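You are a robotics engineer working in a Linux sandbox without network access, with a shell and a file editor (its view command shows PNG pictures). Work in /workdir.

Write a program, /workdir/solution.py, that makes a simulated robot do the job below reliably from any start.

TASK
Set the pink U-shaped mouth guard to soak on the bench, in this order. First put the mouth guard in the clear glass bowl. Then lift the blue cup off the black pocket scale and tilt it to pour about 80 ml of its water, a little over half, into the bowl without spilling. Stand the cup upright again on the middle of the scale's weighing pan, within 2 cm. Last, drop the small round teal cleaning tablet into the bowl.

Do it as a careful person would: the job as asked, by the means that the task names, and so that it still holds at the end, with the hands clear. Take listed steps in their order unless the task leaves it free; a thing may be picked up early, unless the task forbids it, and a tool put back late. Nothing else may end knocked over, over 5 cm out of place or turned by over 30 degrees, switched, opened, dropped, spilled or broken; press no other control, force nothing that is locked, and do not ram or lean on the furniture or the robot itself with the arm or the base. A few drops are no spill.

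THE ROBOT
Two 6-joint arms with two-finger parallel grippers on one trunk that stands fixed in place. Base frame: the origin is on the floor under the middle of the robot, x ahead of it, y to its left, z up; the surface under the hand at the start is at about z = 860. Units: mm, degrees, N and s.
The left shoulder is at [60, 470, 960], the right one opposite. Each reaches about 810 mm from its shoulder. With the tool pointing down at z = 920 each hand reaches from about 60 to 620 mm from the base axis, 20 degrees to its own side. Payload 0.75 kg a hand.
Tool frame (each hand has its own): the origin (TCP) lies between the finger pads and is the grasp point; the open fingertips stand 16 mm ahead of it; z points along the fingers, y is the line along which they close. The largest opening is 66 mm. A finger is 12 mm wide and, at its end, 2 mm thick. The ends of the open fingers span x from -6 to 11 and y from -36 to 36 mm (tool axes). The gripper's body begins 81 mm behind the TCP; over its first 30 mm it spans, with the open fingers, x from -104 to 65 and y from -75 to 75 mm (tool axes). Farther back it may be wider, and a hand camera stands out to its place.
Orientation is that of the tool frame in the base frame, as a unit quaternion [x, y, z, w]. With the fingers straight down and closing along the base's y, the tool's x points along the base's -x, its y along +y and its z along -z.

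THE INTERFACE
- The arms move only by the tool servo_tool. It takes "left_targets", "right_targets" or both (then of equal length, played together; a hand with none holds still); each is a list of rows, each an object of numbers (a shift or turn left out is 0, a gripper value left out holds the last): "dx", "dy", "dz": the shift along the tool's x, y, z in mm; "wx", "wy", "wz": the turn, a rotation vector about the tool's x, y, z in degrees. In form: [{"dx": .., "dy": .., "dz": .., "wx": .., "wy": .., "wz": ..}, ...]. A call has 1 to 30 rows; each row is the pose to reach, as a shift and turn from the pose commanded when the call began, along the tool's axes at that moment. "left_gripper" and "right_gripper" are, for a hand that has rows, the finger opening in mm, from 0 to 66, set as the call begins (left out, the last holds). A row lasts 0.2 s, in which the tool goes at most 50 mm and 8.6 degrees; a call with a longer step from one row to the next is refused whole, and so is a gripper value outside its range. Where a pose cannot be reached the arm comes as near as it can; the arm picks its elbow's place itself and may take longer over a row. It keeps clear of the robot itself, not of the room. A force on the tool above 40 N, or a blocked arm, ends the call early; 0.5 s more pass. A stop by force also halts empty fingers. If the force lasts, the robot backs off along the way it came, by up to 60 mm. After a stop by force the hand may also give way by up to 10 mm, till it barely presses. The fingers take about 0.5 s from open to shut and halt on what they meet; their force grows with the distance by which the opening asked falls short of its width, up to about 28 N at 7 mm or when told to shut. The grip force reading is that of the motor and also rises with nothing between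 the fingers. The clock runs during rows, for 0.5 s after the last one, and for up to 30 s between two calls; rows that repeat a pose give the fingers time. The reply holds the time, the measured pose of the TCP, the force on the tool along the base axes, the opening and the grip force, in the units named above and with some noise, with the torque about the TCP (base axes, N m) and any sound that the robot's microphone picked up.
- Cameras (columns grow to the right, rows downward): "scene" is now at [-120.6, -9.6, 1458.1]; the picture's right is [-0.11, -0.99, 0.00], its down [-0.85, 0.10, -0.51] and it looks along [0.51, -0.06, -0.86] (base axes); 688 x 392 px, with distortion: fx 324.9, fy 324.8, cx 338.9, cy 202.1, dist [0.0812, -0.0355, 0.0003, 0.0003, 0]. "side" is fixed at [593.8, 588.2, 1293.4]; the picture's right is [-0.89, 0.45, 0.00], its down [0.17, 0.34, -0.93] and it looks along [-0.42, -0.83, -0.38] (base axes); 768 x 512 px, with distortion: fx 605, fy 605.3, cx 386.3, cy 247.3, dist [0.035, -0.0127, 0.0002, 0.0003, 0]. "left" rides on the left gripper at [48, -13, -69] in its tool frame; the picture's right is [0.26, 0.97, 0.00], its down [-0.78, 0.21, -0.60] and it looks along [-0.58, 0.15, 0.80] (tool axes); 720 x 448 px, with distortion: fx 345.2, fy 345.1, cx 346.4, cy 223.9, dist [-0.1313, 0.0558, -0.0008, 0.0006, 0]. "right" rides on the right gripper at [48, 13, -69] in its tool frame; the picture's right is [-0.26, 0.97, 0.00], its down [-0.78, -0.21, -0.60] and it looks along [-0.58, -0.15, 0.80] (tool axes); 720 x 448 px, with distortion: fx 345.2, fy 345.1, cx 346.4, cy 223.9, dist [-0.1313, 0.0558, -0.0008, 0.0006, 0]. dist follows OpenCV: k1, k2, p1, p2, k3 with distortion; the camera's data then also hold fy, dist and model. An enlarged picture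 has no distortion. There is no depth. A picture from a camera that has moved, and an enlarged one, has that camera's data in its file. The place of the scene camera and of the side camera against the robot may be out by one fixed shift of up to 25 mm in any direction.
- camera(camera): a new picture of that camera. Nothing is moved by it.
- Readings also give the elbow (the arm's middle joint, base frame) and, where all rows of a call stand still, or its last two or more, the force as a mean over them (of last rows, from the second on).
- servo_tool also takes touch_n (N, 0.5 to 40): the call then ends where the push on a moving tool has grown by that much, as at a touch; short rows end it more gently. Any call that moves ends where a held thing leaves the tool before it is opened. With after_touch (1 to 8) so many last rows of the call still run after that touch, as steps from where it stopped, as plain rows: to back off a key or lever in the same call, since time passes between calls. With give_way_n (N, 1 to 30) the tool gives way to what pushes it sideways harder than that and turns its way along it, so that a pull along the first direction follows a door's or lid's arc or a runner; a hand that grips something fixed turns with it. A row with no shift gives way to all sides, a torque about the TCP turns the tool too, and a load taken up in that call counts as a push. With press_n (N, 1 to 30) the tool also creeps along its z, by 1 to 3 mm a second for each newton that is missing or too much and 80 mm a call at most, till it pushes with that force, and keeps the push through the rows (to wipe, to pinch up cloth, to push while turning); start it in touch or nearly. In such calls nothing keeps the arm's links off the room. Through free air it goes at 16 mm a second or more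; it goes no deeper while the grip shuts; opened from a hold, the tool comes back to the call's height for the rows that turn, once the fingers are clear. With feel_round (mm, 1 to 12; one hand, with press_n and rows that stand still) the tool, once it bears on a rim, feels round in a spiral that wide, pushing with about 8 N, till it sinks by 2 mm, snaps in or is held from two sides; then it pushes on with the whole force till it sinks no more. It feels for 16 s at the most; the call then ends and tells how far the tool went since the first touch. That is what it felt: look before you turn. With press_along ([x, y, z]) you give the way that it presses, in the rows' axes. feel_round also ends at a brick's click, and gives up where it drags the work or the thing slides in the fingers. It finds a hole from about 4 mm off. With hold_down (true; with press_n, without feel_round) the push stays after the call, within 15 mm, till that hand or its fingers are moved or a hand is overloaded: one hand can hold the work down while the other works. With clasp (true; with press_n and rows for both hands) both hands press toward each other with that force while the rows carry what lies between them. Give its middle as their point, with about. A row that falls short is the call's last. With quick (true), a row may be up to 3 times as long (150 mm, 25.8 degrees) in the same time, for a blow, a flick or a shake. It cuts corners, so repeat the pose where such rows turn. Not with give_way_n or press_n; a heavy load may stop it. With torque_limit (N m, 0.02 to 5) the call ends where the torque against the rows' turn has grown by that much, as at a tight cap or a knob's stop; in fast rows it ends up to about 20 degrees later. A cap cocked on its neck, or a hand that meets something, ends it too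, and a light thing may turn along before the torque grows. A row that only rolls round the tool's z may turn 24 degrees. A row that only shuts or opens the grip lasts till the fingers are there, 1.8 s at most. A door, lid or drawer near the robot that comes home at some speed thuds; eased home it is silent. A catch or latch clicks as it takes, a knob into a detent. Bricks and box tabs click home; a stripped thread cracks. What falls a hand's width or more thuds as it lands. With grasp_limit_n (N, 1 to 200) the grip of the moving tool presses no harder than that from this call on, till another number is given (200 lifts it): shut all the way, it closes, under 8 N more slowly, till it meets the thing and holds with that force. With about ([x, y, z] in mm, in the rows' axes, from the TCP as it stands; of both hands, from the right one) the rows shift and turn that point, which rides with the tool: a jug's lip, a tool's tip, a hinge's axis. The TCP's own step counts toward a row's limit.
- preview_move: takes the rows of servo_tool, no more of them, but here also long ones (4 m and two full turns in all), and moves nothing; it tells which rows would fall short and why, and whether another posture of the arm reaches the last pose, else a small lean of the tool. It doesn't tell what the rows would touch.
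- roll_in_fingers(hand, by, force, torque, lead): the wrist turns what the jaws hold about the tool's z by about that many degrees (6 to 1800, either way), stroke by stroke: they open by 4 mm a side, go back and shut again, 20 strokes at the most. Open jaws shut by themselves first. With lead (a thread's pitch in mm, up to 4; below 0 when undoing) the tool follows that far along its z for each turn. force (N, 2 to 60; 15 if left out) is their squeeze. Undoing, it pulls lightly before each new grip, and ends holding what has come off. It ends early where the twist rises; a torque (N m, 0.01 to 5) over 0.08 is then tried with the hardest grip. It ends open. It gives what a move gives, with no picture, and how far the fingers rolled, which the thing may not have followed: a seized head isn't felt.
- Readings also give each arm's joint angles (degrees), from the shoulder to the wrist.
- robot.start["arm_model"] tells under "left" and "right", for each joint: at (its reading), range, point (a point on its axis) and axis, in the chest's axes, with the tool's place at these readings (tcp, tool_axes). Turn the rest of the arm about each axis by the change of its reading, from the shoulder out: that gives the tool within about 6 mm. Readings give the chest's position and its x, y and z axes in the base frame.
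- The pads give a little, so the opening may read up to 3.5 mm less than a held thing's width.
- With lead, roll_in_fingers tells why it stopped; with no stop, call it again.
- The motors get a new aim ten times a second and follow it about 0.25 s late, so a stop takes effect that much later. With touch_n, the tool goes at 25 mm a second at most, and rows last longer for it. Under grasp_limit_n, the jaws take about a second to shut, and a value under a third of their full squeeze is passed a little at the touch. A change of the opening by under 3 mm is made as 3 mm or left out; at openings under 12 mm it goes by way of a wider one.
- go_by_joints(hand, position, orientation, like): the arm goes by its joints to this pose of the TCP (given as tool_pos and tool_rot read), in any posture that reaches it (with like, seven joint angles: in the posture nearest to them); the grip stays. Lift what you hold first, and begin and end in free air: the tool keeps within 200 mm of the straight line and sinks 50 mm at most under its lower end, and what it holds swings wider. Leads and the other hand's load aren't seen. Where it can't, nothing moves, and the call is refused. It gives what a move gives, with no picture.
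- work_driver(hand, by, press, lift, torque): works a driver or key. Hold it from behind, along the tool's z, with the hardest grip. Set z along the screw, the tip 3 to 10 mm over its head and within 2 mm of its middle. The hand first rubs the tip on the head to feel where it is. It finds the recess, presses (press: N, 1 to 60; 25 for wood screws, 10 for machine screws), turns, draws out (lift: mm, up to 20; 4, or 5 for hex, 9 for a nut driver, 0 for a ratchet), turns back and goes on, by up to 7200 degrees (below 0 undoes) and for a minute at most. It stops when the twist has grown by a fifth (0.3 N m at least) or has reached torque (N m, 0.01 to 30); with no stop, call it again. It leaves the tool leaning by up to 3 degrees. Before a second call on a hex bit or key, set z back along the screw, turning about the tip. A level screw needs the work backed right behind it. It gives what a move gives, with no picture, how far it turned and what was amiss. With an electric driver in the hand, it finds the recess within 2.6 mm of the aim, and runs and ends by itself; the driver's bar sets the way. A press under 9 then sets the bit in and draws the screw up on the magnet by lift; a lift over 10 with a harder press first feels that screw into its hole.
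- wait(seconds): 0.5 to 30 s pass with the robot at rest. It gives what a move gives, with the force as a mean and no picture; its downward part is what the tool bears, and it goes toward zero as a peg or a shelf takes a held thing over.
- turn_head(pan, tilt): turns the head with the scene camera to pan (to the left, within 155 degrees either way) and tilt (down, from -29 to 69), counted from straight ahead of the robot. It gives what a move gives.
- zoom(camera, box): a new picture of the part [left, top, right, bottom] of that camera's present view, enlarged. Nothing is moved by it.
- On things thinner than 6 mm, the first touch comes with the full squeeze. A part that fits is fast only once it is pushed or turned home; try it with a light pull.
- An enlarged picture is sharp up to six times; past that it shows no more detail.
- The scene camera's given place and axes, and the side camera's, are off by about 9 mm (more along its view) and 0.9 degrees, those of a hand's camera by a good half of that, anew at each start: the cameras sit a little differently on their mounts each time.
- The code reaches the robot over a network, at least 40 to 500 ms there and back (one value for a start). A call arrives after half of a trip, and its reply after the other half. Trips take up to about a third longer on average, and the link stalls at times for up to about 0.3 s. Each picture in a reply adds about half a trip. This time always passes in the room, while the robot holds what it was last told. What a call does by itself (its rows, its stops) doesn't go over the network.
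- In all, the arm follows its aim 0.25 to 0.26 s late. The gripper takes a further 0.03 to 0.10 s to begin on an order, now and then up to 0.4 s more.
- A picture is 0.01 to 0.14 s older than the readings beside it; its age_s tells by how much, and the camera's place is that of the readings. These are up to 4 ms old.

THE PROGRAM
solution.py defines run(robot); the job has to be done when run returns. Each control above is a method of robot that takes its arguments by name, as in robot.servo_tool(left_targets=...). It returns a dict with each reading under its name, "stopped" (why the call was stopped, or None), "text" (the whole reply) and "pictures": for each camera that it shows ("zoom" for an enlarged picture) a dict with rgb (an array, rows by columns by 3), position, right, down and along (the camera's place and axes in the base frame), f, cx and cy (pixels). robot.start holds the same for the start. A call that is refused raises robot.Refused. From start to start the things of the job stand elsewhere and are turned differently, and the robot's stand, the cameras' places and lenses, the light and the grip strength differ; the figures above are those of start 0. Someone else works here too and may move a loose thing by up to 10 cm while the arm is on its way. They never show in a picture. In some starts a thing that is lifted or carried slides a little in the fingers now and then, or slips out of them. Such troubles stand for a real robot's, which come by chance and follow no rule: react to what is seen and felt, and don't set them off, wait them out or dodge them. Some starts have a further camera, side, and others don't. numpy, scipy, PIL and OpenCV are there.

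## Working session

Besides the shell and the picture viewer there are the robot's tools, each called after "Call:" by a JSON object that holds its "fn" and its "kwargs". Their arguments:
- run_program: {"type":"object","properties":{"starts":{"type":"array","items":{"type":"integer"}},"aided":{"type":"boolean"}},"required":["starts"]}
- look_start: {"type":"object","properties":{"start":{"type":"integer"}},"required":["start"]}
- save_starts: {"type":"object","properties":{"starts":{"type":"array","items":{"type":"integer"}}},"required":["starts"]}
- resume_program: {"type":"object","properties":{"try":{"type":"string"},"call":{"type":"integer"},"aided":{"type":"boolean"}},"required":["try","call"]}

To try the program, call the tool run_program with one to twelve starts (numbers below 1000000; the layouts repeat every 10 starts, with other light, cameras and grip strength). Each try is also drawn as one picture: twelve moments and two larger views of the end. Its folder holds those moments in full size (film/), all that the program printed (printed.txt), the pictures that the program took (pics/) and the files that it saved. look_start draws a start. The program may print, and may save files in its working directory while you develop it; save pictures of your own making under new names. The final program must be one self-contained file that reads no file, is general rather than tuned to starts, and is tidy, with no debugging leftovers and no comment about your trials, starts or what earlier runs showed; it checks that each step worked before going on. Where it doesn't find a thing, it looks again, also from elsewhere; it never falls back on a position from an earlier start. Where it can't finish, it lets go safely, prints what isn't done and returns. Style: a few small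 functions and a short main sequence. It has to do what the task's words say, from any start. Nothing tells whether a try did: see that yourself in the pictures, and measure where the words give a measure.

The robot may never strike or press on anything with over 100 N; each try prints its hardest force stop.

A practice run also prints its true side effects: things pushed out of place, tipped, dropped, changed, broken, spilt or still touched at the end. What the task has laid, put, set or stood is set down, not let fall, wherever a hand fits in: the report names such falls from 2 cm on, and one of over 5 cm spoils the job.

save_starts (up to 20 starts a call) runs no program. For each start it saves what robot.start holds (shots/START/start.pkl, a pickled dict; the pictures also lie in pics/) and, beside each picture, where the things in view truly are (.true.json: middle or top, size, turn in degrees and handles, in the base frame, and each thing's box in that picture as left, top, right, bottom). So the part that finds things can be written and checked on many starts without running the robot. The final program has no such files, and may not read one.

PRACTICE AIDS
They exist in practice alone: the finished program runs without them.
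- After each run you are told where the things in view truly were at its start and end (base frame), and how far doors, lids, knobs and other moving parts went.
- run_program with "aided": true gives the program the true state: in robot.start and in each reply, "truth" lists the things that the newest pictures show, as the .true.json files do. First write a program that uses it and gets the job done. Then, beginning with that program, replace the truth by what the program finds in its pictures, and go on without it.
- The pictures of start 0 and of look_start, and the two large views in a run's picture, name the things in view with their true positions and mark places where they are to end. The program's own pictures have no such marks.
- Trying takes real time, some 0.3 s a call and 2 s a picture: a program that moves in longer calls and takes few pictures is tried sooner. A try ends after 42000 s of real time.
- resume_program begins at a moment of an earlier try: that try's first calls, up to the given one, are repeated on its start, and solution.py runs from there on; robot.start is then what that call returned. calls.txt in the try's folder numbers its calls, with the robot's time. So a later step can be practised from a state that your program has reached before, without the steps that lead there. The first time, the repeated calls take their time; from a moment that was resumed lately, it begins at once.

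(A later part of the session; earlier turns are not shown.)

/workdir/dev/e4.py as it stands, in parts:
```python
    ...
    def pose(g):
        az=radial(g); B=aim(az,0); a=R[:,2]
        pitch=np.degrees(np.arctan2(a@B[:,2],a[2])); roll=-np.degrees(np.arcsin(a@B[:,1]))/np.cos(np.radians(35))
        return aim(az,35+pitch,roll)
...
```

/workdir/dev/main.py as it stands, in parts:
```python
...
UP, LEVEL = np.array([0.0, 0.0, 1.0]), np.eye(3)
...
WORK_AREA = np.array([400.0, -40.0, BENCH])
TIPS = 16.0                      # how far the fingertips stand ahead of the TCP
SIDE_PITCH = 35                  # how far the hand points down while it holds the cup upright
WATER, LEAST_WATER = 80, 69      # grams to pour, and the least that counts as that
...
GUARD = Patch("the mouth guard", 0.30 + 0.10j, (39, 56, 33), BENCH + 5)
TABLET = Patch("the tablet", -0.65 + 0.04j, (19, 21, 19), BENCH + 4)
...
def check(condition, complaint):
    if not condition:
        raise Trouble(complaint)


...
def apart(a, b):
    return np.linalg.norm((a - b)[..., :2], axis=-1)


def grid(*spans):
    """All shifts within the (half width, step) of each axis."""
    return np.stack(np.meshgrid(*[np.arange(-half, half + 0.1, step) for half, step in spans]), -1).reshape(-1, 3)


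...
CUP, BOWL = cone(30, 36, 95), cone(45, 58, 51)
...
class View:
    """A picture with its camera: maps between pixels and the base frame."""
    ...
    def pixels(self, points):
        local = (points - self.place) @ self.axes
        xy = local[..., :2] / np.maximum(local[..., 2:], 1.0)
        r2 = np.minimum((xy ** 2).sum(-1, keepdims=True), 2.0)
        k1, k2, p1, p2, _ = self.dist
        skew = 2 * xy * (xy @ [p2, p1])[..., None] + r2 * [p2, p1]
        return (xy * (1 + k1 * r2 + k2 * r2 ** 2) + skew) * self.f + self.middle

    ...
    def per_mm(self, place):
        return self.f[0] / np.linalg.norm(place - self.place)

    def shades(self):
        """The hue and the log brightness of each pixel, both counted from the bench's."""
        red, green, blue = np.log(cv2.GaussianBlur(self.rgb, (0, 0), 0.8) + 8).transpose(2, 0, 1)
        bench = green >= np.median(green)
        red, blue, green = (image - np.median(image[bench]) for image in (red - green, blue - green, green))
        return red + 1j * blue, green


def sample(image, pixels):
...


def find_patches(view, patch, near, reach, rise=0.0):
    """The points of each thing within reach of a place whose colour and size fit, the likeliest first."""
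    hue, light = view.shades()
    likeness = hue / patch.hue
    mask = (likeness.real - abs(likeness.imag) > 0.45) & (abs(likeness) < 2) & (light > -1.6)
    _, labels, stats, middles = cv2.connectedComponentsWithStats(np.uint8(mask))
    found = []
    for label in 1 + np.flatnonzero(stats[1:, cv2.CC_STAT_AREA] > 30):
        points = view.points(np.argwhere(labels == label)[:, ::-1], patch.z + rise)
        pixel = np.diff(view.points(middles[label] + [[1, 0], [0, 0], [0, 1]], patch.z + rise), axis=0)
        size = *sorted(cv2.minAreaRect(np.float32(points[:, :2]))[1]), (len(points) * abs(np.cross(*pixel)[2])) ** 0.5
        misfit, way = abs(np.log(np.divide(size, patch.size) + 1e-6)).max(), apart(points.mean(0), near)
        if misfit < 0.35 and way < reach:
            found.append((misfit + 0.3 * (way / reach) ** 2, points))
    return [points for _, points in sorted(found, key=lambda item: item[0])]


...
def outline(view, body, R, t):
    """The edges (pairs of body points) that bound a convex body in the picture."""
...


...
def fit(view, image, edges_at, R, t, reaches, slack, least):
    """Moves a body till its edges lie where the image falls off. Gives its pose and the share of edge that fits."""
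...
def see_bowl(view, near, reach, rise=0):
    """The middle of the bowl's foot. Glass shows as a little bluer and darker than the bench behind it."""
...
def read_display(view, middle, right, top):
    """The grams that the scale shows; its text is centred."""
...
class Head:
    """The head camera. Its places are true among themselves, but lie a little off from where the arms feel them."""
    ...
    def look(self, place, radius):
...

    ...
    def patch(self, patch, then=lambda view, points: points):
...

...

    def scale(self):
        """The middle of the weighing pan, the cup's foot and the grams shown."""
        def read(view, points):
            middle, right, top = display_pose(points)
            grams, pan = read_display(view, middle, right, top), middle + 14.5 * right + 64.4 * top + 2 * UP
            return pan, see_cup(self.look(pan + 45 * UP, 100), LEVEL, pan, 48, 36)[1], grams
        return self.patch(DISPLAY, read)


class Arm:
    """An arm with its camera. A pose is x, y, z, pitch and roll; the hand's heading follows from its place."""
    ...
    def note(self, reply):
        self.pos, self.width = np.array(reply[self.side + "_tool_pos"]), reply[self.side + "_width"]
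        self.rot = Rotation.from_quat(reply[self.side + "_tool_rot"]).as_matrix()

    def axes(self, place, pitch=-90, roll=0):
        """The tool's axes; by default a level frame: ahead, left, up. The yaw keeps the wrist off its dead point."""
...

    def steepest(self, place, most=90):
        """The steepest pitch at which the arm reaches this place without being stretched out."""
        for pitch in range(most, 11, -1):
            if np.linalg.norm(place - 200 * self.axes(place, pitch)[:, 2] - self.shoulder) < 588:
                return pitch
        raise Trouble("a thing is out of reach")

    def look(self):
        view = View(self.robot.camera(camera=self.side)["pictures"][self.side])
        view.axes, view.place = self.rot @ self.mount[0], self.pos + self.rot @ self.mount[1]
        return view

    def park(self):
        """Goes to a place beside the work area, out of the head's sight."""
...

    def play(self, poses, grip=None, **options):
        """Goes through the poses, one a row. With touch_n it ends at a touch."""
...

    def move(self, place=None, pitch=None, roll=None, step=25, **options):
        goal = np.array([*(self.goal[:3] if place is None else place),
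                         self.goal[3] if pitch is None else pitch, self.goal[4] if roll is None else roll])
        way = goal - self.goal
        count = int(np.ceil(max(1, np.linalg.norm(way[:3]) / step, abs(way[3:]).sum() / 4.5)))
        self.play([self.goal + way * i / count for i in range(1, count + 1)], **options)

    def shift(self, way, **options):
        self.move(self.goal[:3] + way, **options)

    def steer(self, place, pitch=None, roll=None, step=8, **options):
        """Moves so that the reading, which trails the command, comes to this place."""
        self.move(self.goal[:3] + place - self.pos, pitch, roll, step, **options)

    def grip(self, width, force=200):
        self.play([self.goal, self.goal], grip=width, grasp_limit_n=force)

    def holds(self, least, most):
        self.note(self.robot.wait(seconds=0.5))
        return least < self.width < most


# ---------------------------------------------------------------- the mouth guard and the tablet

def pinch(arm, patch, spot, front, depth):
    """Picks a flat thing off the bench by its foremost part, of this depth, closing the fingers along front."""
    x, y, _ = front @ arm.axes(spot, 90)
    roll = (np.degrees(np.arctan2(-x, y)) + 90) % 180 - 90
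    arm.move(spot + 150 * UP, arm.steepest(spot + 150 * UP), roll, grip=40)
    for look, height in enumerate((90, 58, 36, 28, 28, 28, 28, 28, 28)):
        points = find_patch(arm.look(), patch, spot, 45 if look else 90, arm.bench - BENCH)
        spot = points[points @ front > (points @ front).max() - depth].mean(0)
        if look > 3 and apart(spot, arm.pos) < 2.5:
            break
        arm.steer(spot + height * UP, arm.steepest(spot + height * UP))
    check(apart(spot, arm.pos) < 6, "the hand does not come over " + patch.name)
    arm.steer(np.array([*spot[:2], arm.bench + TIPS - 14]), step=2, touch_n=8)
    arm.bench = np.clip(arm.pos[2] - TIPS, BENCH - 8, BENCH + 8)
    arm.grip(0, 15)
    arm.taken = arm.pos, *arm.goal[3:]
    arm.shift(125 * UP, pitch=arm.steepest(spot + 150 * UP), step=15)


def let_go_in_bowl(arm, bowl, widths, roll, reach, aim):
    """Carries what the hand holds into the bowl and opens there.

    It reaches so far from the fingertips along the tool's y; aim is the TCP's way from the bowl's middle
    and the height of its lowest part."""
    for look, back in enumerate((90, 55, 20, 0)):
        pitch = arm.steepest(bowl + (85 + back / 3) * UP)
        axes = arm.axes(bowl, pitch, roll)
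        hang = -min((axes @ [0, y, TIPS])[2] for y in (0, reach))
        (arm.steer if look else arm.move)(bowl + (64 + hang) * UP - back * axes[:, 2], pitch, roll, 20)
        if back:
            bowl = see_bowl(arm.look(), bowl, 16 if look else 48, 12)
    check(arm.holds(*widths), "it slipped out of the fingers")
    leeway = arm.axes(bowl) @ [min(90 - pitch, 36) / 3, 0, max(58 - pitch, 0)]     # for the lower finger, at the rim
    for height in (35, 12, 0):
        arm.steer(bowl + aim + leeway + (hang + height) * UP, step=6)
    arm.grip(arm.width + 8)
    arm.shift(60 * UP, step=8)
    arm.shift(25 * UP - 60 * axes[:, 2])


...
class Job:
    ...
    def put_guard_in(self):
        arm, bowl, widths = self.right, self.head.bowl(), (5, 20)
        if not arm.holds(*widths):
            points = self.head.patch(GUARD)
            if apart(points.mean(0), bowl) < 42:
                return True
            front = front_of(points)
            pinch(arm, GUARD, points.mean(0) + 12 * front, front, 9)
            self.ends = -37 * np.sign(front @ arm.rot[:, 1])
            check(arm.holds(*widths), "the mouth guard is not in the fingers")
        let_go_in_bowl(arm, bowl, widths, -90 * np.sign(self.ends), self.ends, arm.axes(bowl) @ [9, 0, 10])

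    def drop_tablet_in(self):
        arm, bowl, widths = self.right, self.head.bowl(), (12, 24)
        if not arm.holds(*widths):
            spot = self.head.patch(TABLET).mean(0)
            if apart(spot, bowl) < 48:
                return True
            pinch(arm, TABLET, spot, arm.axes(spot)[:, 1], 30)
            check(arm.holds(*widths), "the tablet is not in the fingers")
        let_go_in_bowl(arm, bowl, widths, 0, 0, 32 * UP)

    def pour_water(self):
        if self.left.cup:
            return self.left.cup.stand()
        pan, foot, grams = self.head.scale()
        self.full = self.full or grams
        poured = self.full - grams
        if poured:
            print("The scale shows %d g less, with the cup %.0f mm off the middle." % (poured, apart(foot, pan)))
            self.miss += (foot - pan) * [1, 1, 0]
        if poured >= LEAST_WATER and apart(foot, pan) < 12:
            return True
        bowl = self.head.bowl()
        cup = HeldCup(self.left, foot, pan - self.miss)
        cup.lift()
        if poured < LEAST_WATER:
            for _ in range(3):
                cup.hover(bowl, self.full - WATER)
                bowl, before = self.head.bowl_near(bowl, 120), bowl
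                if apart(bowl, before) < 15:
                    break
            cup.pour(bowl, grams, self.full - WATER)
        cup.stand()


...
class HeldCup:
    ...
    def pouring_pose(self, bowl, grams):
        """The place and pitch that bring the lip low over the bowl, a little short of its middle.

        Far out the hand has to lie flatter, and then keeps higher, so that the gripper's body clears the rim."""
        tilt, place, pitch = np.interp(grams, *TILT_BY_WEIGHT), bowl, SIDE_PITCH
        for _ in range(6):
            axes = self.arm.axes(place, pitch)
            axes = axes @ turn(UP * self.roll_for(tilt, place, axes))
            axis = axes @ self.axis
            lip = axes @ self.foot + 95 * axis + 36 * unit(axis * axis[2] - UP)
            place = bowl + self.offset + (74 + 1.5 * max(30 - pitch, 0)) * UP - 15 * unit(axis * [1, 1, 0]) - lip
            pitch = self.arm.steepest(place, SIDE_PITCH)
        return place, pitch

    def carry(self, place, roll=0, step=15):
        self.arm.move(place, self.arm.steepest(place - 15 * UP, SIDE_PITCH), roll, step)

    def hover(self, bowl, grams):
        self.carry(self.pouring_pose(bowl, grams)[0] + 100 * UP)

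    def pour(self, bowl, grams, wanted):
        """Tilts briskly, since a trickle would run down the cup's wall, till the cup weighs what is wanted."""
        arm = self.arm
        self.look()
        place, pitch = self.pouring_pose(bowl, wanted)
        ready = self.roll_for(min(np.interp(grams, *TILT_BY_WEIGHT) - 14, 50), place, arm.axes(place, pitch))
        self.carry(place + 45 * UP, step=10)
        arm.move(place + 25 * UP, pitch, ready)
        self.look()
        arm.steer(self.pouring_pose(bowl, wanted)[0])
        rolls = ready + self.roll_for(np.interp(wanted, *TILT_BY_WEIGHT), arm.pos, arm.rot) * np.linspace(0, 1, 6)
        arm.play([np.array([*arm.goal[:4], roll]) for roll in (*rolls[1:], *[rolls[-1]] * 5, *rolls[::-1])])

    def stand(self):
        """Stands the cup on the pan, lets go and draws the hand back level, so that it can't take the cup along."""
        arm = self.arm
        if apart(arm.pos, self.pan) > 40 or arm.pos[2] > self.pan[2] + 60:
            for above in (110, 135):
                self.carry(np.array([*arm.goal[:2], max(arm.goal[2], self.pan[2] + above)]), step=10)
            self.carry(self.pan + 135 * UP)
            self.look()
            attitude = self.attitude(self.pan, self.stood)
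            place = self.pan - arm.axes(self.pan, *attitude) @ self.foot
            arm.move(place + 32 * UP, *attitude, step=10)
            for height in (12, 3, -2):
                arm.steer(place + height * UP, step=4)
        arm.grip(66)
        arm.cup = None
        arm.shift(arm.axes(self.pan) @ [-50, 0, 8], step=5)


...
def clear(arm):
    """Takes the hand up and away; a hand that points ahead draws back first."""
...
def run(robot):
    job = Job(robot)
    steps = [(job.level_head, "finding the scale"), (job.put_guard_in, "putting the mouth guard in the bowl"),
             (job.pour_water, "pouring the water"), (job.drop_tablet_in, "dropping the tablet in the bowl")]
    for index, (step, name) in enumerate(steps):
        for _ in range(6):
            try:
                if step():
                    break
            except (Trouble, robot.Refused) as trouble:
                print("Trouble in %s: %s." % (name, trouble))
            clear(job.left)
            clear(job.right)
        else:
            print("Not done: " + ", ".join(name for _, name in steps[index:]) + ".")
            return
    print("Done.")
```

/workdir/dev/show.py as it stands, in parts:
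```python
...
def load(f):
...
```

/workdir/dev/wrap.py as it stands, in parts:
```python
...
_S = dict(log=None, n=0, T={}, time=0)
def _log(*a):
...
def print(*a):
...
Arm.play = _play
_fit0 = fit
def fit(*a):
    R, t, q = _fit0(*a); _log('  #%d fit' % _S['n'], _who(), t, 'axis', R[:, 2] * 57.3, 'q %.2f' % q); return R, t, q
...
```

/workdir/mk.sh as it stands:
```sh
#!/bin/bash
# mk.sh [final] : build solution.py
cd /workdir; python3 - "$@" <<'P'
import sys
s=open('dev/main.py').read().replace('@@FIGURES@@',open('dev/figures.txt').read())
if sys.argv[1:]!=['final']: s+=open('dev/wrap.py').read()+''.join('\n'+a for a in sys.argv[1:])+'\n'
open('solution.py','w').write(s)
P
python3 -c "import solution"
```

View /tmp/m.png

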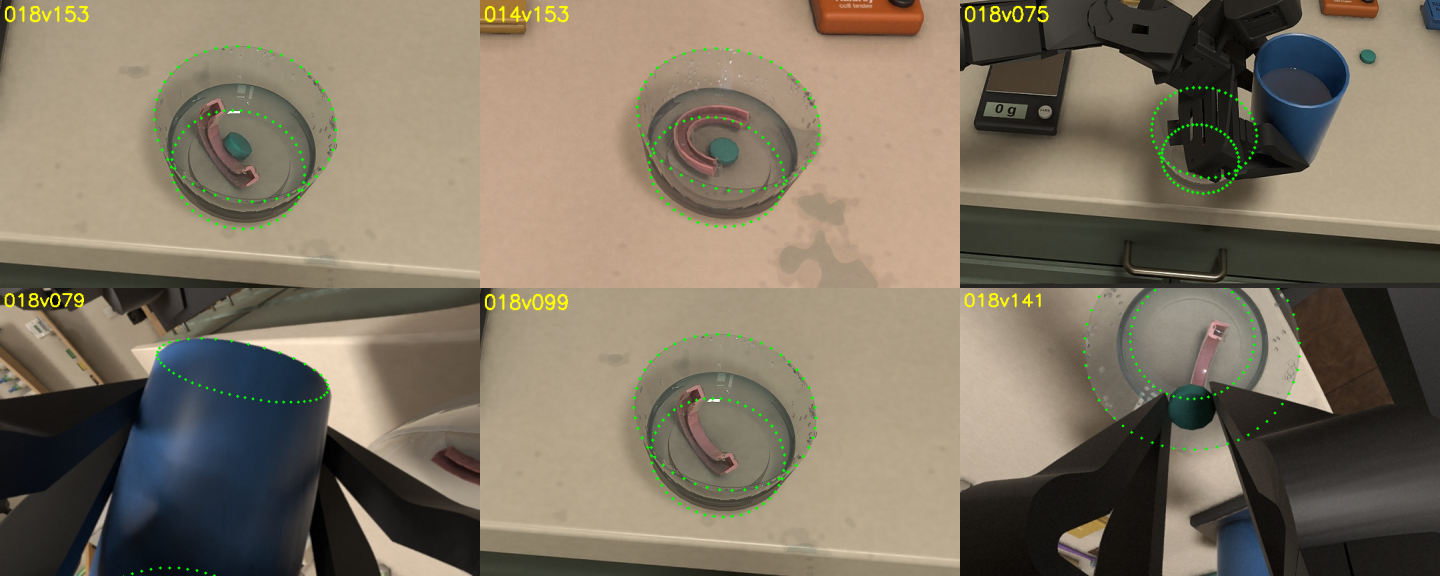

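```bash
cd /workdir/runs; sed -n '/#2[0-9] patch/,/#40 r/p' 018_start4/log.txt | cut -c1-120 | tail -26; sed -n '/#2[0-9] patch/,/#25 r/p' 018_start5/log.txt | cut -c1-120 | tail -7;  python3 ../dev/show.py 3 480 $(ls 018_start3/v02*patches.pkl | tail -1) $(ls 018_start3/v03*bowl.pkl | tail -1) $(ls 018_start4/v03*bowl.pkl | tail -1) $(ls 018_start5/v02*patches.pkl | tail -1) $(ls 018_start5/v03*bowl.pkl | tail -1) $(ls 018_start0/v03*bowl.pkl | tail -1)
```

```text
  #23 patch mouth  [ 380.3 -193.2] [34.3 59.6]
   STOPPED stopped in row 11 (right hand): the force on the tool changed by as much as was asked; the commanded pose now
#24 r pinch pos [ 376.  -205.7  875.6] att [89.1 89.1] lag [0. 0. 0.] w 40.0 F [ 0. -1.  3.]
#25 r pinch pos [ 376.5 -206.2  875.7] att [89.1 89.1] lag [-0.5  0.5 -0.1] w 25.1 F [ 0. -0. -2.]
      true g [ 382. -196.  978.] tilt 2 #26
#26 r pinch pos [ 374.9 -206.7  989.1] att [90.  89.1] lag [ 1.1  1.  11.5] w 13.3 F [ 0.  0. -9.]
      true g [ 399.  -50. 1004.] tilt 26 #28
      true g [ 437.   43. 1008.] tilt 44 #29
#29 r let_go_in_bowl pos [ 433.4   50.7 1026. ] att [ 45. -90.] lag [-0.4  4.8 -1. ] w 13.0 F [-12. -17.  -4.]
  #30 fit see_bowl [455.5  95.8 857.1] axis [-2.5  0.1 57.2] q 0.56
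      true g [438.  60. 983.] tilt 38 #31
#31 r let_go_in_bowl pos [ 435.2   69.2 1000.4] att [ 51. -90.] lag [ 0.1  3.  -1.8] w 13.0 F [-13. -22.  -6.]
  #32 fit see_bowl [455.3  95.1 858.8] axis [-1.4 -0.3 57.3] q 0.40
      true g [450.  77. 956.] tilt 37 #33
#33 r let_go_in_bowl pos [446.9  86.2 973.2] att [ 52. -90.] lag [ 1.4  1.8 -1.1] w 13.0 F [-16. -24.  -6.]
  #34 fit see_bowl [454.4  94.  858.8] axis [-1.1  0.  57.3] q 0.35
      true g [455.  85. 941.] tilt 36 #35
#35 r let_go_in_bowl pos [453.  95. 958.] att [ 53. -90.] lag [ 2.8  0.7 -1.2] w 13.0 F [-18. -25.  -6.]
      true g [468. 101. 927.] tilt 36 #37
#37 r let_go_in_bowl pos [465.6 110.2 943.6] att [ 53. -90.] lag [ 2.8  1.3 -0.3] w 13.0 F [-6. -8.  1.]
      true g [470. 102. 886.] tilt 34 #38
#38 r let_go_in_bowl pos [467.5 112.1 902.7] att [ 53. -90.] lag [ 1.8  0.3 17.8] w 13.0 F [ 7. 10. -3.]
      true g [469. 101. 883.] tilt 34 #39
#39 r let_go_in_bowl pos [466.4 110.3 899.8] att [ 53. -90.] lag [ 1.8  1.2 26.9] w 13.0 F [14. 20. -3.]
      true g [463.  95. 870.] tilt 0 #40
#40 r let_go_in_bowl pos [466.5 109.7 900.4] att [ 53. -90.] lag [ 1.7  1.8 26.3] w 21.1 F [ 8. 12. -4.]
#21 r pinch pos [ 331.6 -267.6  892.4] att [90.  -0.8] lag [-2.3 -0.7 -6.6] w 40.0 F [2. 0. 7.]
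  #22 patch mouth  [ 336.6 -278.7] [40.1 59.3]
   STOPPED stopped in row 12 (right hand): the force on the tool changed by as much as was asked; the commanded pose now
#23 r pinch pos [ 331.7 -267.5  876.2] att [88.9 -0.8] lag [0. 0. 0.] w 39.9 F [3. 1. 2.]
#24 r pinch pos [ 328.6 -269.7  876.1] att [88.9 -0.8] lag [3.1 2.2 0.1] w 24.1 F [-1. -0. -1.]
      true g [ 336. -280.  974.] tilt 1 #25
#25 r pinch pos [ 329.7 -268.4  989.9] att [90.  -0.8] lag [ 2.   0.9 11.3] w 9.4 F [ 0.  2. -8.]
```

View /tmp/m.png

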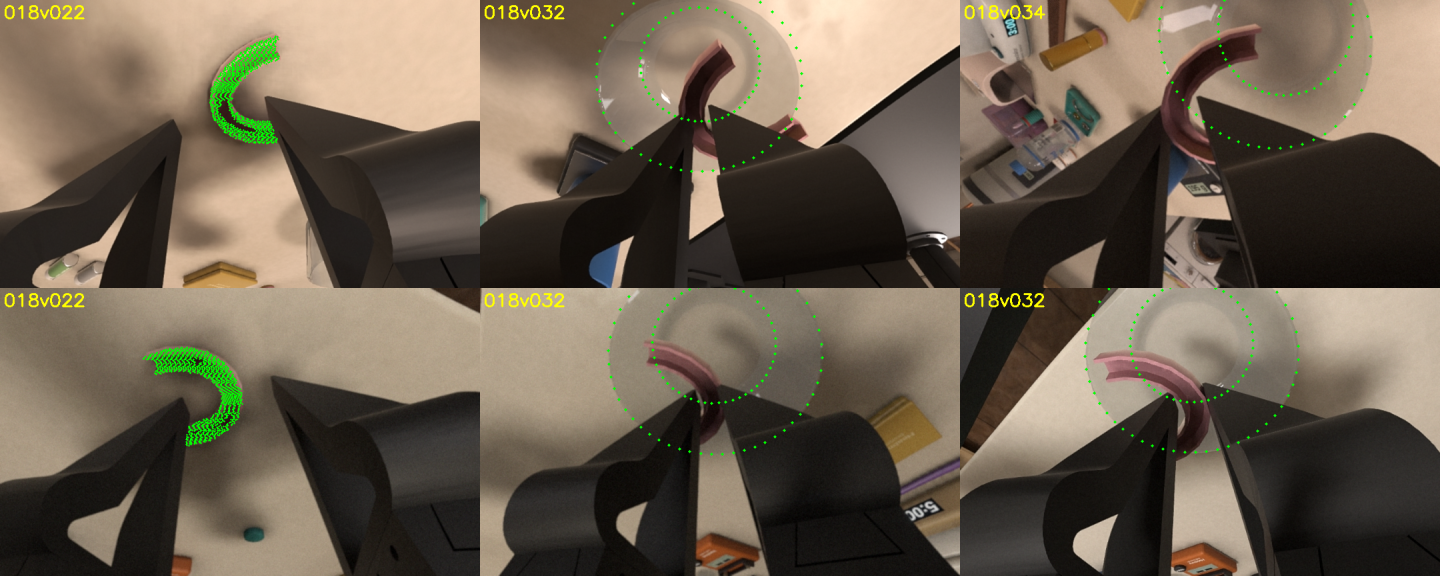

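```bash
cd /workdir && python3 - <<'E'
s=open('dev/main.py').read()
def rep(a,b,n=1):
    global s
    assert s.count(a)>=1,a
    s=s.replace(a,b)
def between(a,b,new):
    global s
    i=s.index(a); j=s.index(b,i); s=s[:i]+new+s[j:]
rep("TIPS = 16.0  ","HAND, REACH = 200.0, 590.0       # from the wrist to the TCP, and at most from the shoulder to the wrist\nTIPS = 16.0  ")
between('    def steepest(','    def look(self):\n        view = View(self.robot.camera(camera=self.side)','''    def steepest(self, place):
        """The steepest pitch at which the arm reaches this place without being stretched out."""
        ahead, _, up = way = (place - self.shoulder) @ self.axes(place)
        cosine = (way @ way + HAND ** 2 - REACH ** 2) / (2 * HAND * np.hypot(ahead, up))
        pitch = np.degrees(np.arccos(np.clip(cosine, -1, 1)) - np.arctan2(up, ahead))
        check(pitch > 8, "the %s arm does not reach so far" % self.side)
        return min(pitch, 90)

''')
between('    def move(','    def shift(','''    def move(self, place=None, pitch=None, roll=None, step=25, **options):
        """Goes straight there, in rows of step mm or 5 degrees, with the hand flatter where the reach asks for it."""
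        goal = [*(self.goal[:3] if place is None else place),
                self.goal[3] if pitch is None else pitch, self.goal[4] if roll is None else roll]
        path = np.linspace(self.goal, goal, 300)
        path[1:, 3] = [min(pose[3], self.steepest(pose[:3])) for pose in path[1:]]
        turns = Rotation.from_matrix([self.axes(pose[:3], *pose[3:]) for pose in path])
        rows = np.cumsum(np.maximum(np.linalg.norm(np.diff(path[:, :3], axis=0), axis=1) / step,
                                    np.degrees((turns[1:] * turns[:-1].inv()).magnitude()) / 5) + 1e-6)
        marks = np.linspace(0, rows[-1], int(rows[-1]) + 2)[1:]
        self.play(path[1:][np.searchsorted(rows, marks)], **options)

''')
between('    def grip(','# ---------------------------------------------------------------- the mouth','''    def grip(self, width, force=200):
        self.robot.servo_tool(**{self.side + "_targets": [{}], self.side + "_gripper": width}, grasp_limit_n=force)
        self.note(self.robot.wait(seconds=0.8))

    def holds(self, least, most):
        self.note(self.robot.wait(seconds=0.5))
        return least < self.width < most and self.squeeze > 3


''')
rep('''        self.rot = Rotation.from_quat(reply[self.side + "_tool_rot"]).as_matrix()
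''','''        self.rot = Rotation.from_quat(reply[self.side + "_tool_rot"]).as_matrix()
        self.squeeze = reply[self.side + "_grip_force"]
''')
rep("arm.move(spot + 150 * UP, arm.steepest(spot + 150 * UP), roll, grip=40)","arm.move(spot + 150 * UP, 90, roll, grip=40)")
rep("arm.steer(spot + height * UP, arm.steepest(spot + height * UP))","arm.steer(spot + height * UP, 90)")
rep("arm.shift(125 * UP, pitch=arm.steepest(spot + 150 * UP), step=15)","arm.shift(125 * UP, step=15)")
between('    for look, back in enumerate((90, 55','    check(arm.holds(*widths), "it slipped','''    for look, back in enumerate((90, 55, 20, 0)):
        pitch = arm.steepest(bowl + arm.axes(bowl) @ [20, 0, 55])
        axes = arm.axes(bowl, pitch, roll)
        hang = -min((axes @ [0, y, TIPS])[2] for y in (0, reach))
        (arm.steer if look else arm.move)(bowl + (66 + hang) * UP - back * axes[:, 2], pitch, roll, 20)
        if back:
            bowl = see_bowl(arm.look(), bowl, 16 if look else 48, 12)
''')
rep("arm.steer(bowl + aim + leeway + (hang + height) * UP, step=6)","arm.steer(bowl + aim + leeway + (hang + height) * UP, pitch, step=6)")
rep("pitch = self.arm.steepest(place, SIDE_PITCH)","pitch = min(self.arm.steepest(place + 10 * UP), SIDE_PITCH)")
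rep("self.arm.move(place, self.arm.steepest(place - 15 * UP, SIDE_PITCH), roll, step)","self.arm.move(place, SIDE_PITCH, roll, step)")
rep("arm.axes(self.pan) @ [-50, 0, 8], step=5)","arm.axes(self.pan) @ [-50, 0, 16], step=5)")
# colour
between('def find_patches(','    _, labels, stats, middles','''def coloured(view, patch):
    hue, light = view.shades()
    likeness = hue / patch.hue
    return (likeness.real - abs(likeness.imag) > 0.45) & (abs(likeness) < 2) & (light > -1.6)


def find_patches(view, patch, near, reach, rise=0.0):
    """The points of each thing within reach of a place whose colour and size fit, the likeliest first."""
''')
rep("cv2.connectedComponentsWithStats(np.uint8(mask))","cv2.connectedComponentsWithStats(np.uint8(coloured(view, patch)))")
rep('''    def scale(self):''','''    def sees_in(self, bowl, patch):
        """Whether a good part of the thing shows in the bowl."""
        view = self.look(bowl + 25 * UP, 80)
        places = bowl + 12 * UP + grid((42, 1), (42, 1), (0, 1))
        shown = sample(np.float32(coloured(view, patch)), view.pixels(places[apart(places, bowl) < 42])[None])
        return np.nansum(shown) > patch.size[2] ** 2 / 6

    def scale(self):''')
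rep('''            points = self.head.patch(GUARD)
            if apart(points.mean(0), bowl) < 42:
                return True
''','''            if self.head.sees_in(bowl, GUARD):
                return True
            points = self.head.patch(GUARD)
''')
rep('''            spot = self.head.patch(TABLET).mean(0)
            if apart(spot, bowl) < 48:
                return True
''','''            if self.head.sees_in(bowl, TABLET):
                return True
            spot = self.head.patch(TABLET).mean(0)
''')
rep('''        self.carry(self.pouring_pose(bowl, grams)[0] + 100 * UP)''','''        """Waits beside the bowl, where the hand does not hide it from the head."""
        self.carry(bowl + self.offset + [-10, 150, 150])''')
rep("cup.hover(bowl, self.full - WATER)","cup.hover(bowl)")
rep("def hover(self, bowl, grams):","def hover(self, bowl):")
rep('''        self.carry(place + 45 * UP, step=10)
''','''        self.carry(place + 75 * UP)
''')
rep('''            try:
                if step():
                    break
            except (Trouble, robot.Refused) as trouble:
                print("Trouble in %s: %s." % (name, trouble))
            clear(job.left)
            clear(job.right)
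''','''            try:
                clear(job.left)
                clear(job.right)
                if step():
                    break
            except (Trouble, robot.Refused) as trouble:
                print("Trouble in %s: %s." % (name, trouble))
''')
open('dev/main.py','w').write(s)
w=open('dev/wrap.py').read()
w=w.replace("_fit0 = fit\n","""_grip0 = Arm.grip
def _grip(s, *a):
    _grip0(s, *a); _log('#%d' % _S['n'], s.side[0], 'grip', a, 'pos', s.pos, 'w', s.width, 'sq', s.squeeze)
Arm.grip = _grip
_sees0 = Head.sees_in
def _sees(s, b, p):
    r = _sees0(s, b, p); _log('  #%d sees_in' % _S['n'], p.name, r); return r
Head.sees_in = _sees
_fit0 = fit
""")
open('dev/wrap.py','w').write(w)
E
./mk.sh; cat > /tmp/t.py <<'E'
import sys,pickle,time; sys.path.insert(0,'/workdir')
import solution as S, numpy as np
from scipy.spatial.transform import Rotation as Rot
st=pickle.load(open('/workdir/shots/1/start.pkl','rb'))
class R:
    start=st
    def servo_tool(s,**k):
        rows=k.get('right_targets') or k.get('left_targets')
        P=np.array([[0,0,0]]+[[r['dx'],r['dy'],r['dz']] for r in rows]); Q=Rot.from_rotvec([[0,0,0]]+[[r['wx'],r['wy'],r['wz']] for r in rows],degrees=True)
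        print(len(rows),np.linalg.norm(np.diff(P,axis=0),axis=1).max().round(1),np.degrees((Q[1:]*Q[:-1].inv()).magnitude()).max().round(1),end=' | ')
        return dict(st,stopped=None,text='')
a=S.Arm(R(),'right',0); t=time.time(); a.park(); a.move(np.array([491,72,1000.]),90,90); print(a.goal); a.move(np.array([510,85,900.]),90); print(a.goal); a.move(); a.park(); print(time.time()-t)
E
python3 /tmp/t.py
```

```text
16 24.1 2.0 | Traceback (most recent call last):
  File "/tmp/t.py", line 12, in <module>
    a=S.Arm(R(),'right',0); t=time.time(); a.park(); a.move(np.array([491,72,1000.]),90,90); print(a.goal); a.move(np.array([510,85,900.]),90); print(a.goal); a.move(); a.park(); print(time.time()-t)
                                           ~~~~~~^^
  File "/workdir/solution.py", line 359, in park
    self.move(self.shoulder + [240, 0, 190], 90, 0)
    ~~~~~~~~~^^^^^^^^^^^^^^^^^^^^^^^^^^^^^^^^^^^^^^
  File "/workdir/solution.py", line 397, in move
    self.play(path[1:][np.searchsorted(rows, marks)], **options)
    ~~~~~~~~~^^^^^^^^^^^^^^^^^^^^^^^^^^^^^^^^^^^^^^^^^^^^^^^^^^^
  File "/workdir/solution.py", line 693, in _play
    finally: _log('#%d' % _S['n'], s.side[0], _who(), 'pos', s.pos, 'att', s.goal[3:], 'lag', s.goal[:3] - s.pos, 'w', s.width, 'F', np.array(_S['last'][s.side + '_force']).round())
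                                                                                                                                              ~~^^^^^^^^
KeyError: 'last'
```

```bash
cd /workdir && sed -i "s/^class R:/S._S['last']=st\nclass R:/" /tmp/t.py && python3 /tmp/t.py
```

```text
16 24.1 2.0 | 26 25.8 5.1 | [ 491.    72.  1000.    48.1   90. ]
5 20.6 0.6 | [510.   85.  900.   48.9  90. ]
1 0.0 0.0 | 26 25.8 3.6 | 0.05938601493835449
```

Call:
{"fn": "run_program", "kwargs": {"starts": [1,3], "aided": true}}

```text
start 1: the program ran to its end; ended at 206 s after 180 calls; force stops 0; side effects: none; picture: runs/019_start1/film.png
truly, at the start (base frame, mm): mouth guard middle [395.0, -142.0, 865.0], turned 158.0 degrees; glass blending bowl middle [491.0, 72.0, 885.0], turned 76.0 degrees; rinse cup middle [478.0, 217.0, 927.0], turned -94.0 degrees; pocket scale pan top [478.0, 217.0, 879.0], turned -94.0 degrees; cleaning tablet middle [492.0, -259.0, 864.0], turned 76.0 degrees; tare button middle [412.0, 187.0, 879.0], slid to -0.0 (shut 0.0, open 3.0); pocket scale middle [458.0, 218.0, 869.0], turned -94.0 degrees; lipstick cap middle [645.0, 165.0, 910.0], turned -94.0 degrees; battery test button middle [605.0, -240.0, 883.0], slid to -0.0 (shut 0.0, open 3.0); bronzer compact lid middle [638.0, 65.0, 872.0], turned to -0.0 degrees (shut 0.0, open 120.0); lipstick middle [645.0, 165.0, 893.0], turned -94.0 degrees
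truly, at the end (base frame, mm): mouth guard middle [492.0, 64.0, 877.0], turned 124.0 degrees; glass blending bowl middle [491.0, 72.0, 885.0], turned 76.0 degrees; rinse cup middle [476.0, 215.0, 927.0], turned -93.0 degrees; pocket scale pan top [478.0, 217.0, 879.0], turned -94.0 degrees; cleaning tablet middle [595.0, 29.0, 870.0], turned -147.0 degrees; saturday morning lid middle [572.0, -490.0, 884.0], turned to -0.0 degrees (shut 0.0, open 110.0); friday morning lid middle [574.0, -464.0, 884.0], turned to -0.0 degrees (shut 0.0, open 110.0); thursday morning lid middle [576.0, -438.0, 884.0], turned to -0.0 degrees (shut 0.0, open 110.0); wednesday morning lid middle [577.0, -411.0, 884.0], turned to -0.0 degrees (shut 0.0, open 110.0); tuesday morning lid middle [579.0, -385.0, 884.0], turned to -0.0 degrees (shut 0.0, open 110.0); distilled water bottle cap middle [670.0, 524.0, 1021.0], turned -94.0 degrees; morning pill organizer middle [580.0, -412.0, 871.0], turned -94.0 degrees; monday morning lid middle [581.0, -359.0, 884.0], turned to -0.0 degrees (shut 0.0, open 110.0); vitamin tablet middle [569.0, -589.0, 867.0], turned -94.0 degrees; tare button middle [412.0, 187.0, 879.0], slid to -0.0 (shut 0.0, open 3.0); sunday morning lid middle [583.0, -332.0, 884.0], turned to -0.0 degrees (shut 0.0, open 110.0)
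truly, parts that move: tare button slides from 0 (shut) to 3 (open) mm: -0 at the start, -0 to -0 on the way, -0 at the end; battery test button slides from 0 (shut) to 3 (open) mm: -0 at the start, -0 to -0 on the way, -0 at the end; bronzer compact lid turns from 0 (shut) to 120 (open) degrees: -0 at the start, -0 to -0 on the way, -0 at the end; saturday morning lid turns from 0 (shut) to 110 (open) degrees: -0 at the start, -0 to -0 on the way, -0 at the end; friday morning lid turns from 0 (shut) to 110 (open) degrees: -0 at the start, -0 to -0 on the way, -0 at the end; thursday morning lid turns from 0 (shut) to 110 (open) degrees: -0 at the start, -0 to -0 on the way, -0 at the end; wednesday morning lid turns from 0 (shut) to 110 (open) degrees: -0 at the start, -0 to -0 on the way, -0 at the end; tuesday morning lid turns from 0 (shut) to 110 (open) degrees: -0 at the start, -0 to -0 on the way, -0 at the end
The scale shows 194 g less, with the cup 1 mm off the middle.
Trouble in dropping the tablet in the bowl: the bowl is not to be seen.
Trouble in dropping the tablet in the bowl: the bowl is not to be seen.
Trouble in dropping the tablet in the bowl: the right arm was held up.
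Trouble in dropping the tablet in the bowl: the tablet is not to be seen.
Trouble in dropping the tablet in the bowl: the tablet is not to be seen.
Trouble in dropping the tablet in the bowl: the tablet is not to be seen.
Not done: dropping the tablet in the bowl.

start 3: the program ran to its end; ended at 171 s after 143 calls; force stops 0; side effects: none; picture: runs/019_start3/film.png
truly, at the start (base frame, mm): mouth guard middle [353.0, -203.0, 865.0], turned 67.0 degrees; glass blending bowl middle [356.0, -58.0, 885.0], turned -16.0 degrees; rinse cup middle [373.0, 105.0, 927.0], turned -90.0 degrees; pocket scale pan top [373.0, 105.0, 879.0], turned -90.0 degrees; cleaning tablet middle [325.0, -291.0, 864.0], turned 6.0 degrees; tare button middle [309.0, 71.0, 879.0], slid to -0.0 (shut 0.0, open 3.0); pocket scale middle [353.0, 105.0, 869.0], turned -90.0 degrees; lipstick cap middle [543.0, 66.0, 910.0], turned -90.0 degrees; lipstick middle [543.0, 66.0, 893.0], turned -90.0 degrees; bronzer compact lid middle [543.0, -34.0, 872.0], turned to -0.0 degrees (shut 0.0, open 120.0); battery test button middle [531.0, -341.0, 883.0], slid to -0.0 (shut 0.0, open 3.0); bronzer compact middle [543.0, -34.0, 864.0], turned -90.0 degrees; battery tester middle [563.0, -319.0, 877.0], turned -90.0 degrees; battery contact spring middle [592.0, -293.0, 887.0], slid to -0.0 (shut 0.0, open 3.0); sunday morning lid middle [516.0, -435.0, 884.0], turned to -0.0 degrees (shut 0.0, open 110.0); bangle middle [532.0, 284.0, 867.0], turned -90.0 degrees
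truly, at the end (base frame, mm): mouth guard middle [353.0, -47.0, 877.0], turned -122.0 degrees; glass blending bowl middle [353.0, -61.0, 885.0], turned -17.0 degrees; rinse cup middle [370.0, 110.0, 927.0], turned -101.0 degrees; pocket scale pan top [373.0, 105.0, 879.0], turned -90.0 degrees; cleaning tablet middle [359.0, -65.0, 869.0], turned 29.0 degrees; distilled water bottle cap middle [542.0, 426.0, 1021.0], turned -90.0 degrees; distilled water bottle middle [542.0, 426.0, 943.0], turned -90.0 degrees; monday morning lid middle [516.0, -462.0, 884.0], turned to -0.0 degrees (shut 0.0, open 110.0); tuesday morning lid middle [516.0, -488.0, 884.0], turned to -0.0 degrees (shut 0.0, open 110.0); sunday morning lid middle [516.0, -435.0, 884.0], turned to -0.0 degrees (shut 0.0, open 110.0); wednesday morning lid middle [516.0, -514.0, 884.0], turned to -0.0 degrees (shut 0.0, open 110.0); thursday morning lid middle [516.0, -541.0, 884.0], turned to -0.0 degrees (shut 0.0, open 110.0); friday morning lid middle [516.0, -567.0, 884.0], turned to -0.0 degrees (shut 0.0, open 110.0); morning pill organizer middle [518.0, -514.0, 871.0], turned -90.0 degrees; saturday morning lid middle [516.0, -594.0, 884.0], turned to -0.0 degrees (shut 0.0, open 110.0); press-on nail strip middle [532.0, 536.0, 866.0], turned -90.0 degrees
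truly, parts that move: tare button slides from 0 (shut) to 3 (open) mm: -0 at the start, -0 to -0 on the way, -0 at the end; bronzer compact lid turns from 0 (shut) to 120 (open) degrees: -0 at the start, -0 to -0 on the way, -0 at the end; battery test button slides from 0 (shut) to 3 (open) mm: -0 at the start, -0 to -0 on the way, -0 at the end; battery contact spring slides from 0 (shut) to 3 (open) mm: -0 at the start, -0 to -0 on the way, -0 at the end; sunday morning lid turns from 0 (shut) to 110 (open) degrees: -0 at the start, -0 to -0 on the way, -0 at the end; monday morning lid turns from 0 (shut) to 110 (open) degrees: -0 at the start, -0 to -0 on the way, -0 at the end; tuesday morning lid turns from 0 (shut) to 110 (open) degrees: -0 at the start, -0 to -0 on the way, -0 at the end; wednesday morning lid turns from 0 (shut) to 110 (open) degrees: -0 at the start, -0 to -0 on the way, -0 at the end
The scale shows 76 g less, with the cup 6 mm off the middle.
Done.
```

```bash
cd /workdir/runs; sed -n '/The scale shows/,/held up/p' 019_start1/log.txt | cut -c1-125 | grep -v "r pinch\|patch"; cat > ../dev/disp.py <<'E'
# disp.py pkl... : strips of the displays with what was read
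from show import *
ims=[]
for f in sys.argv[1:]:
    v,(m,r,t),o=load(f); a,d=np.meshgrid(np.linspace(-26,26,209),np.linspace(-11,11,89)); im=np.uint8(np.nan_to_num(sample(v.rgb,v.pixels(m+a[...,None]*r-d[...,None]*t))))
    try: now=read_display(v,m,r,t)
    except Trouble: now=None
    im=np.vstack([im,np.zeros((22,209,3),np.uint8)]); cv2.putText(im,'%s %s %s>%s'%(f.split('/')[-2].replace('start',''),f.split('/')[-1][1:4],o,now),(2,106),0,0.5,(255,255,0),1); ims.append(im)
while len(ims)%6: ims.append(ims[0]*0)
cv2.imwrite('/tmp/d.png',np.vstack([np.hstack(ims[i:i+6]) for i in range(0,len(ims),6)])[...,::-1])
E
python3 ../dev/disp.py $(for r in 014_start2 018_start0 019_start1 019_start3; do ls $r/*read_display.pkl | tail -1; done)
```

```text
>> The scale shows 194 g less, with the cup 1 mm off the middle.
  #102 fit see_bowl [510.1  83.3 860. ] axis [ 0.   0.  57.3] q 0.50
  #103 fit see_bowl [516.8  82.5 860. ] axis [ 0.   0.  57.3] q 0.25
  #105 sees_in the tablet False
   STOPPED stopped in row 12 (right hand): the force on the tool changed by as much as was asked; the commanded pose now 
#120 r grip (0, 15) pos [ 489.8 -264.1  876.6] w 18.2 sq 15.1
      true t [ 494. -259.  974.] tilt 2 #121
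      true t [478.  33. 997.] tilt 49 #123
#123 r let_go_in_bowl pos [468.9  25.9 993.1] att [40.1  0. ] lag [4.  3.5 1.2] w 18.2 F [-12. -16.  -1.]
  #124 fit see_bowl [491.3  67.  846.4] axis [-0.9  2.  57.3] q 0.29
      true t [476.  50. 970.] tilt 39 #125
#125 r let_go_in_bowl pos [469.8  41.4 968.5] att [50.7  0. ] lag [3.7 2.  0. ] w 18.2 F [-16. -20.  -3.]
  #126 fit see_bowl [503.3  70.7 841.9] axis [-0.5 -0.2 57.3] q 0.30
      true t [497.  70. 935.] tilt 41 #127
#127 r let_go_in_bowl pos [489.7  61.5 933.7] att [47.4  0. ] lag [8.7 0.7 0.8] w 18.2 F [-17. -19.  -0.]
  #128 fit see_bowl [499.2  71.  846.8] axis [ 0.3 -0.1 57.3] q 0.13
>> Trouble in dropping the tablet in the bowl: the bowl is not to be seen.
      true t [ 477.   48. 1032.] tilt 40 #129
#129 r clear pos [ 471.4   39.5 1031.1] att [47.4  0. ] lag [-0.6 -1.3 28.9] w 18.2 F [ 0. -1. -8.]
      true t [ 309. -466. 1136.] tilt 1 #130
#130 r park pos [ 304.3 -469.  1149.5] att [90.  0.] lag [-4.3 -1.1  0.5] w 18.2 F [ 1.  2. -7.]
  #131 fit see_bowl [509.9  83.3 860. ] axis [ 0.  -0.  57.3] q 0.50
  #132 fit see_bowl [509.4  82.7 860.1] axis [-0.  -0.  57.3] q 0.52
      true t [ 472.   35. 1001.] tilt 48 #134
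#134 r let_go_in_bowl pos [463.4  27.  996.8] att [41.8  0. ] lag [ 3.7  3.6 -0. ] w 18.2 F [-13. -15.  -2.]
  #135 fit see_bowl [498.2  70.3 841.8] axis [ 0.1  0.7 57.3] q 0.30
      true t [483.  52. 964.] tilt 41 #136
#136 r let_go_in_bowl pos [475.5  43.5 962.4] att [48.6  0. ] lag [ 3.5  2.2 -1.3] w 18.2 F [-14. -20.  -3.]
  #137 fit see_bowl [500.5  70.2 843.7] axis [ 0.3  0.5 57.3] q 0.29
      true t [498.  71. 938.] tilt 42 #138
#138 r let_go_in_bowl pos [489.8  61.9 936.2] att [48.1  0. ] lag [ 5.7  0.2 -1.1] w 18.2 F [-4. -4.  3.]
  #139 fit see_bowl [500.5  82.9 838.2] axis [ 0.5 -0.7 57.3] q 0.11
>> Trouble in dropping the tablet in the bowl: the bowl is not to be seen.
      true t [ 477.   50. 1033.] tilt 39 #140
#140 r clear pos [ 471.1   40.7 1032. ] att [48.1  0. ] lag [-0.2 -2.1 28. ] w 18.2 F [  1.  -1. -10.]
   STOPPED stopped in row 6 (right hand): the held thing left the tool; the commanded pose is now the measured one
   TEXT heard: thud
   TEXT stopped in row 6 (right hand): the held thing left the tool; the commanded pose is now the measured one
      true t [595.  29. 870.] tilt 96 #141
#141 r park pos [ 427.9  -87.3 1071.9] att [61.1 -0.2] lag [0. 0. 0.] w 0.0 F [-2. -3. -3.]
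>> Trouble in dropping the tablet in the bowl: the right arm was held up.
```

View /tmp/d.png

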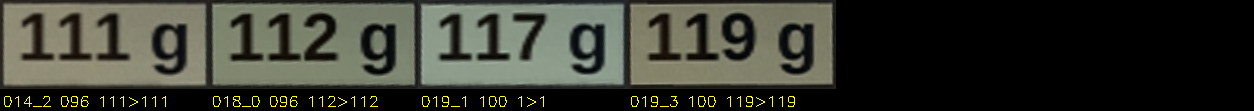

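View /tmp/m.png

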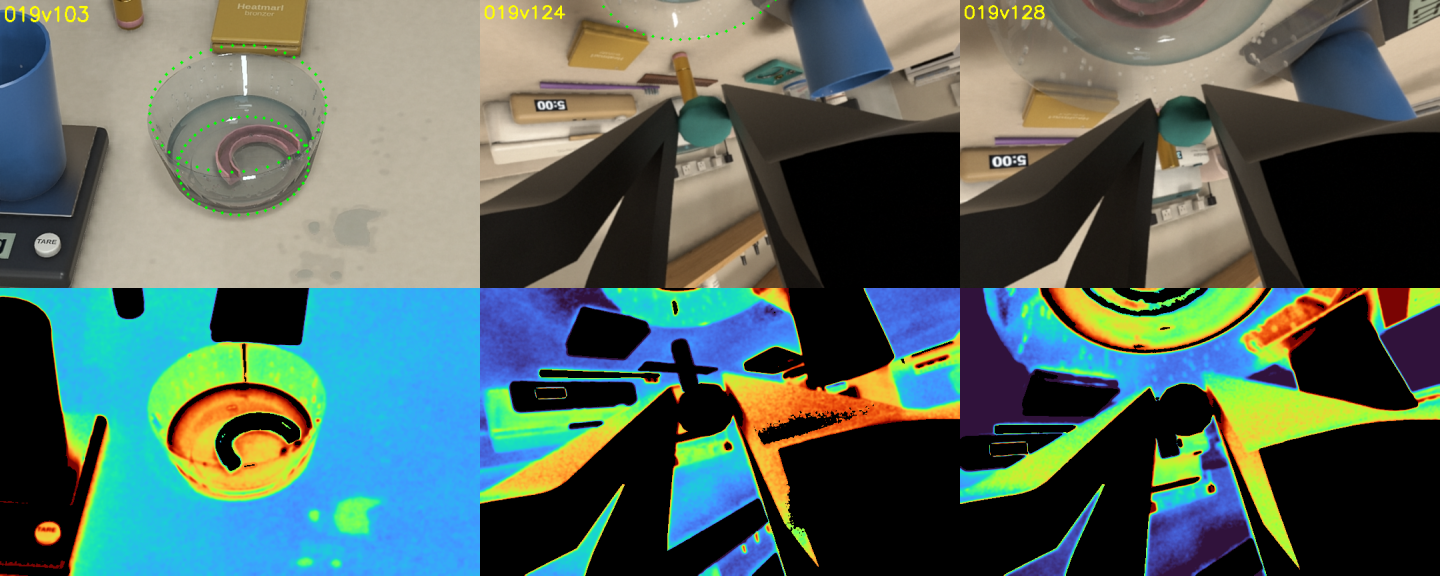

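```bash
cd /workdir/runs; cat > /tmp/g.py <<'E'
import sys; sys.path.insert(0,'/workdir/dev')
from show import *
ims=[]
for f in sys.argv[1:]:
    v,a,o=load(f)
    hue, light = v.shades(); g=np.float32((hue.imag - hue.real - 0.15 * light) / 0.025); g[(abs(hue) > 0.12) | (light < -1.1)]=np.nan
    def rim(*p):
        e=outline(v,BOWL,*p); return e[(e[:,:,2]>40).all(1)]
    t=np.array([*o[:2],860.])
    R,t,q=fit(v,g,rim,LEVEL,t,(10,6,4,3,2,1.5),[.2]*3+[15,15,.3],0.13); print(t,q)
    k=3; im=cv2.resize(np.uint8(np.clip((v.rgb-60)*1.6,0,255)),None,fx=k,fy=k,interpolation=cv2.INTER_CUBIC)
    an=np.linspace(0,2*np.pi,60)
    for r,z,c in ((58,51,(0,255,0)),(38,0,(255,0,0)),(44,8,(255,255,0)),(51,25,(0,0,255))):
        for p in (v.pixels(t+np.c_[r*np.cos(an),r*np.sin(an),z+0*an])+.5)*k: cv2.circle(im,(int(p[0]),int(p[1])),3,c,-1)
    c=(v.pixels(t+25*UP)*k).astype(int); h=int(v.per_mm(t)*k*66); ims.append(cv2.resize(im[max(c[1]-h,0):c[1]+h,c[0]-h:c[0]+h],(480,480),interpolation=cv2.INTER_AREA))
cv2.imwrite('/tmp/m.png',np.hstack(ims)[...,::-1])
E
python3 /tmp/g.py 019_start1/v009_see_bowl.pkl 012_start2/v015_see_bowl.pkl 018_start0/v153_see_bowl.pkl
```

```text
[509.3  82.7 860.3] 0.7958333333333333
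[ 401.5 -155.   860.1] 0.8583333333333333
[307.5 -84.1 860. ] 0.9333333333333333
```

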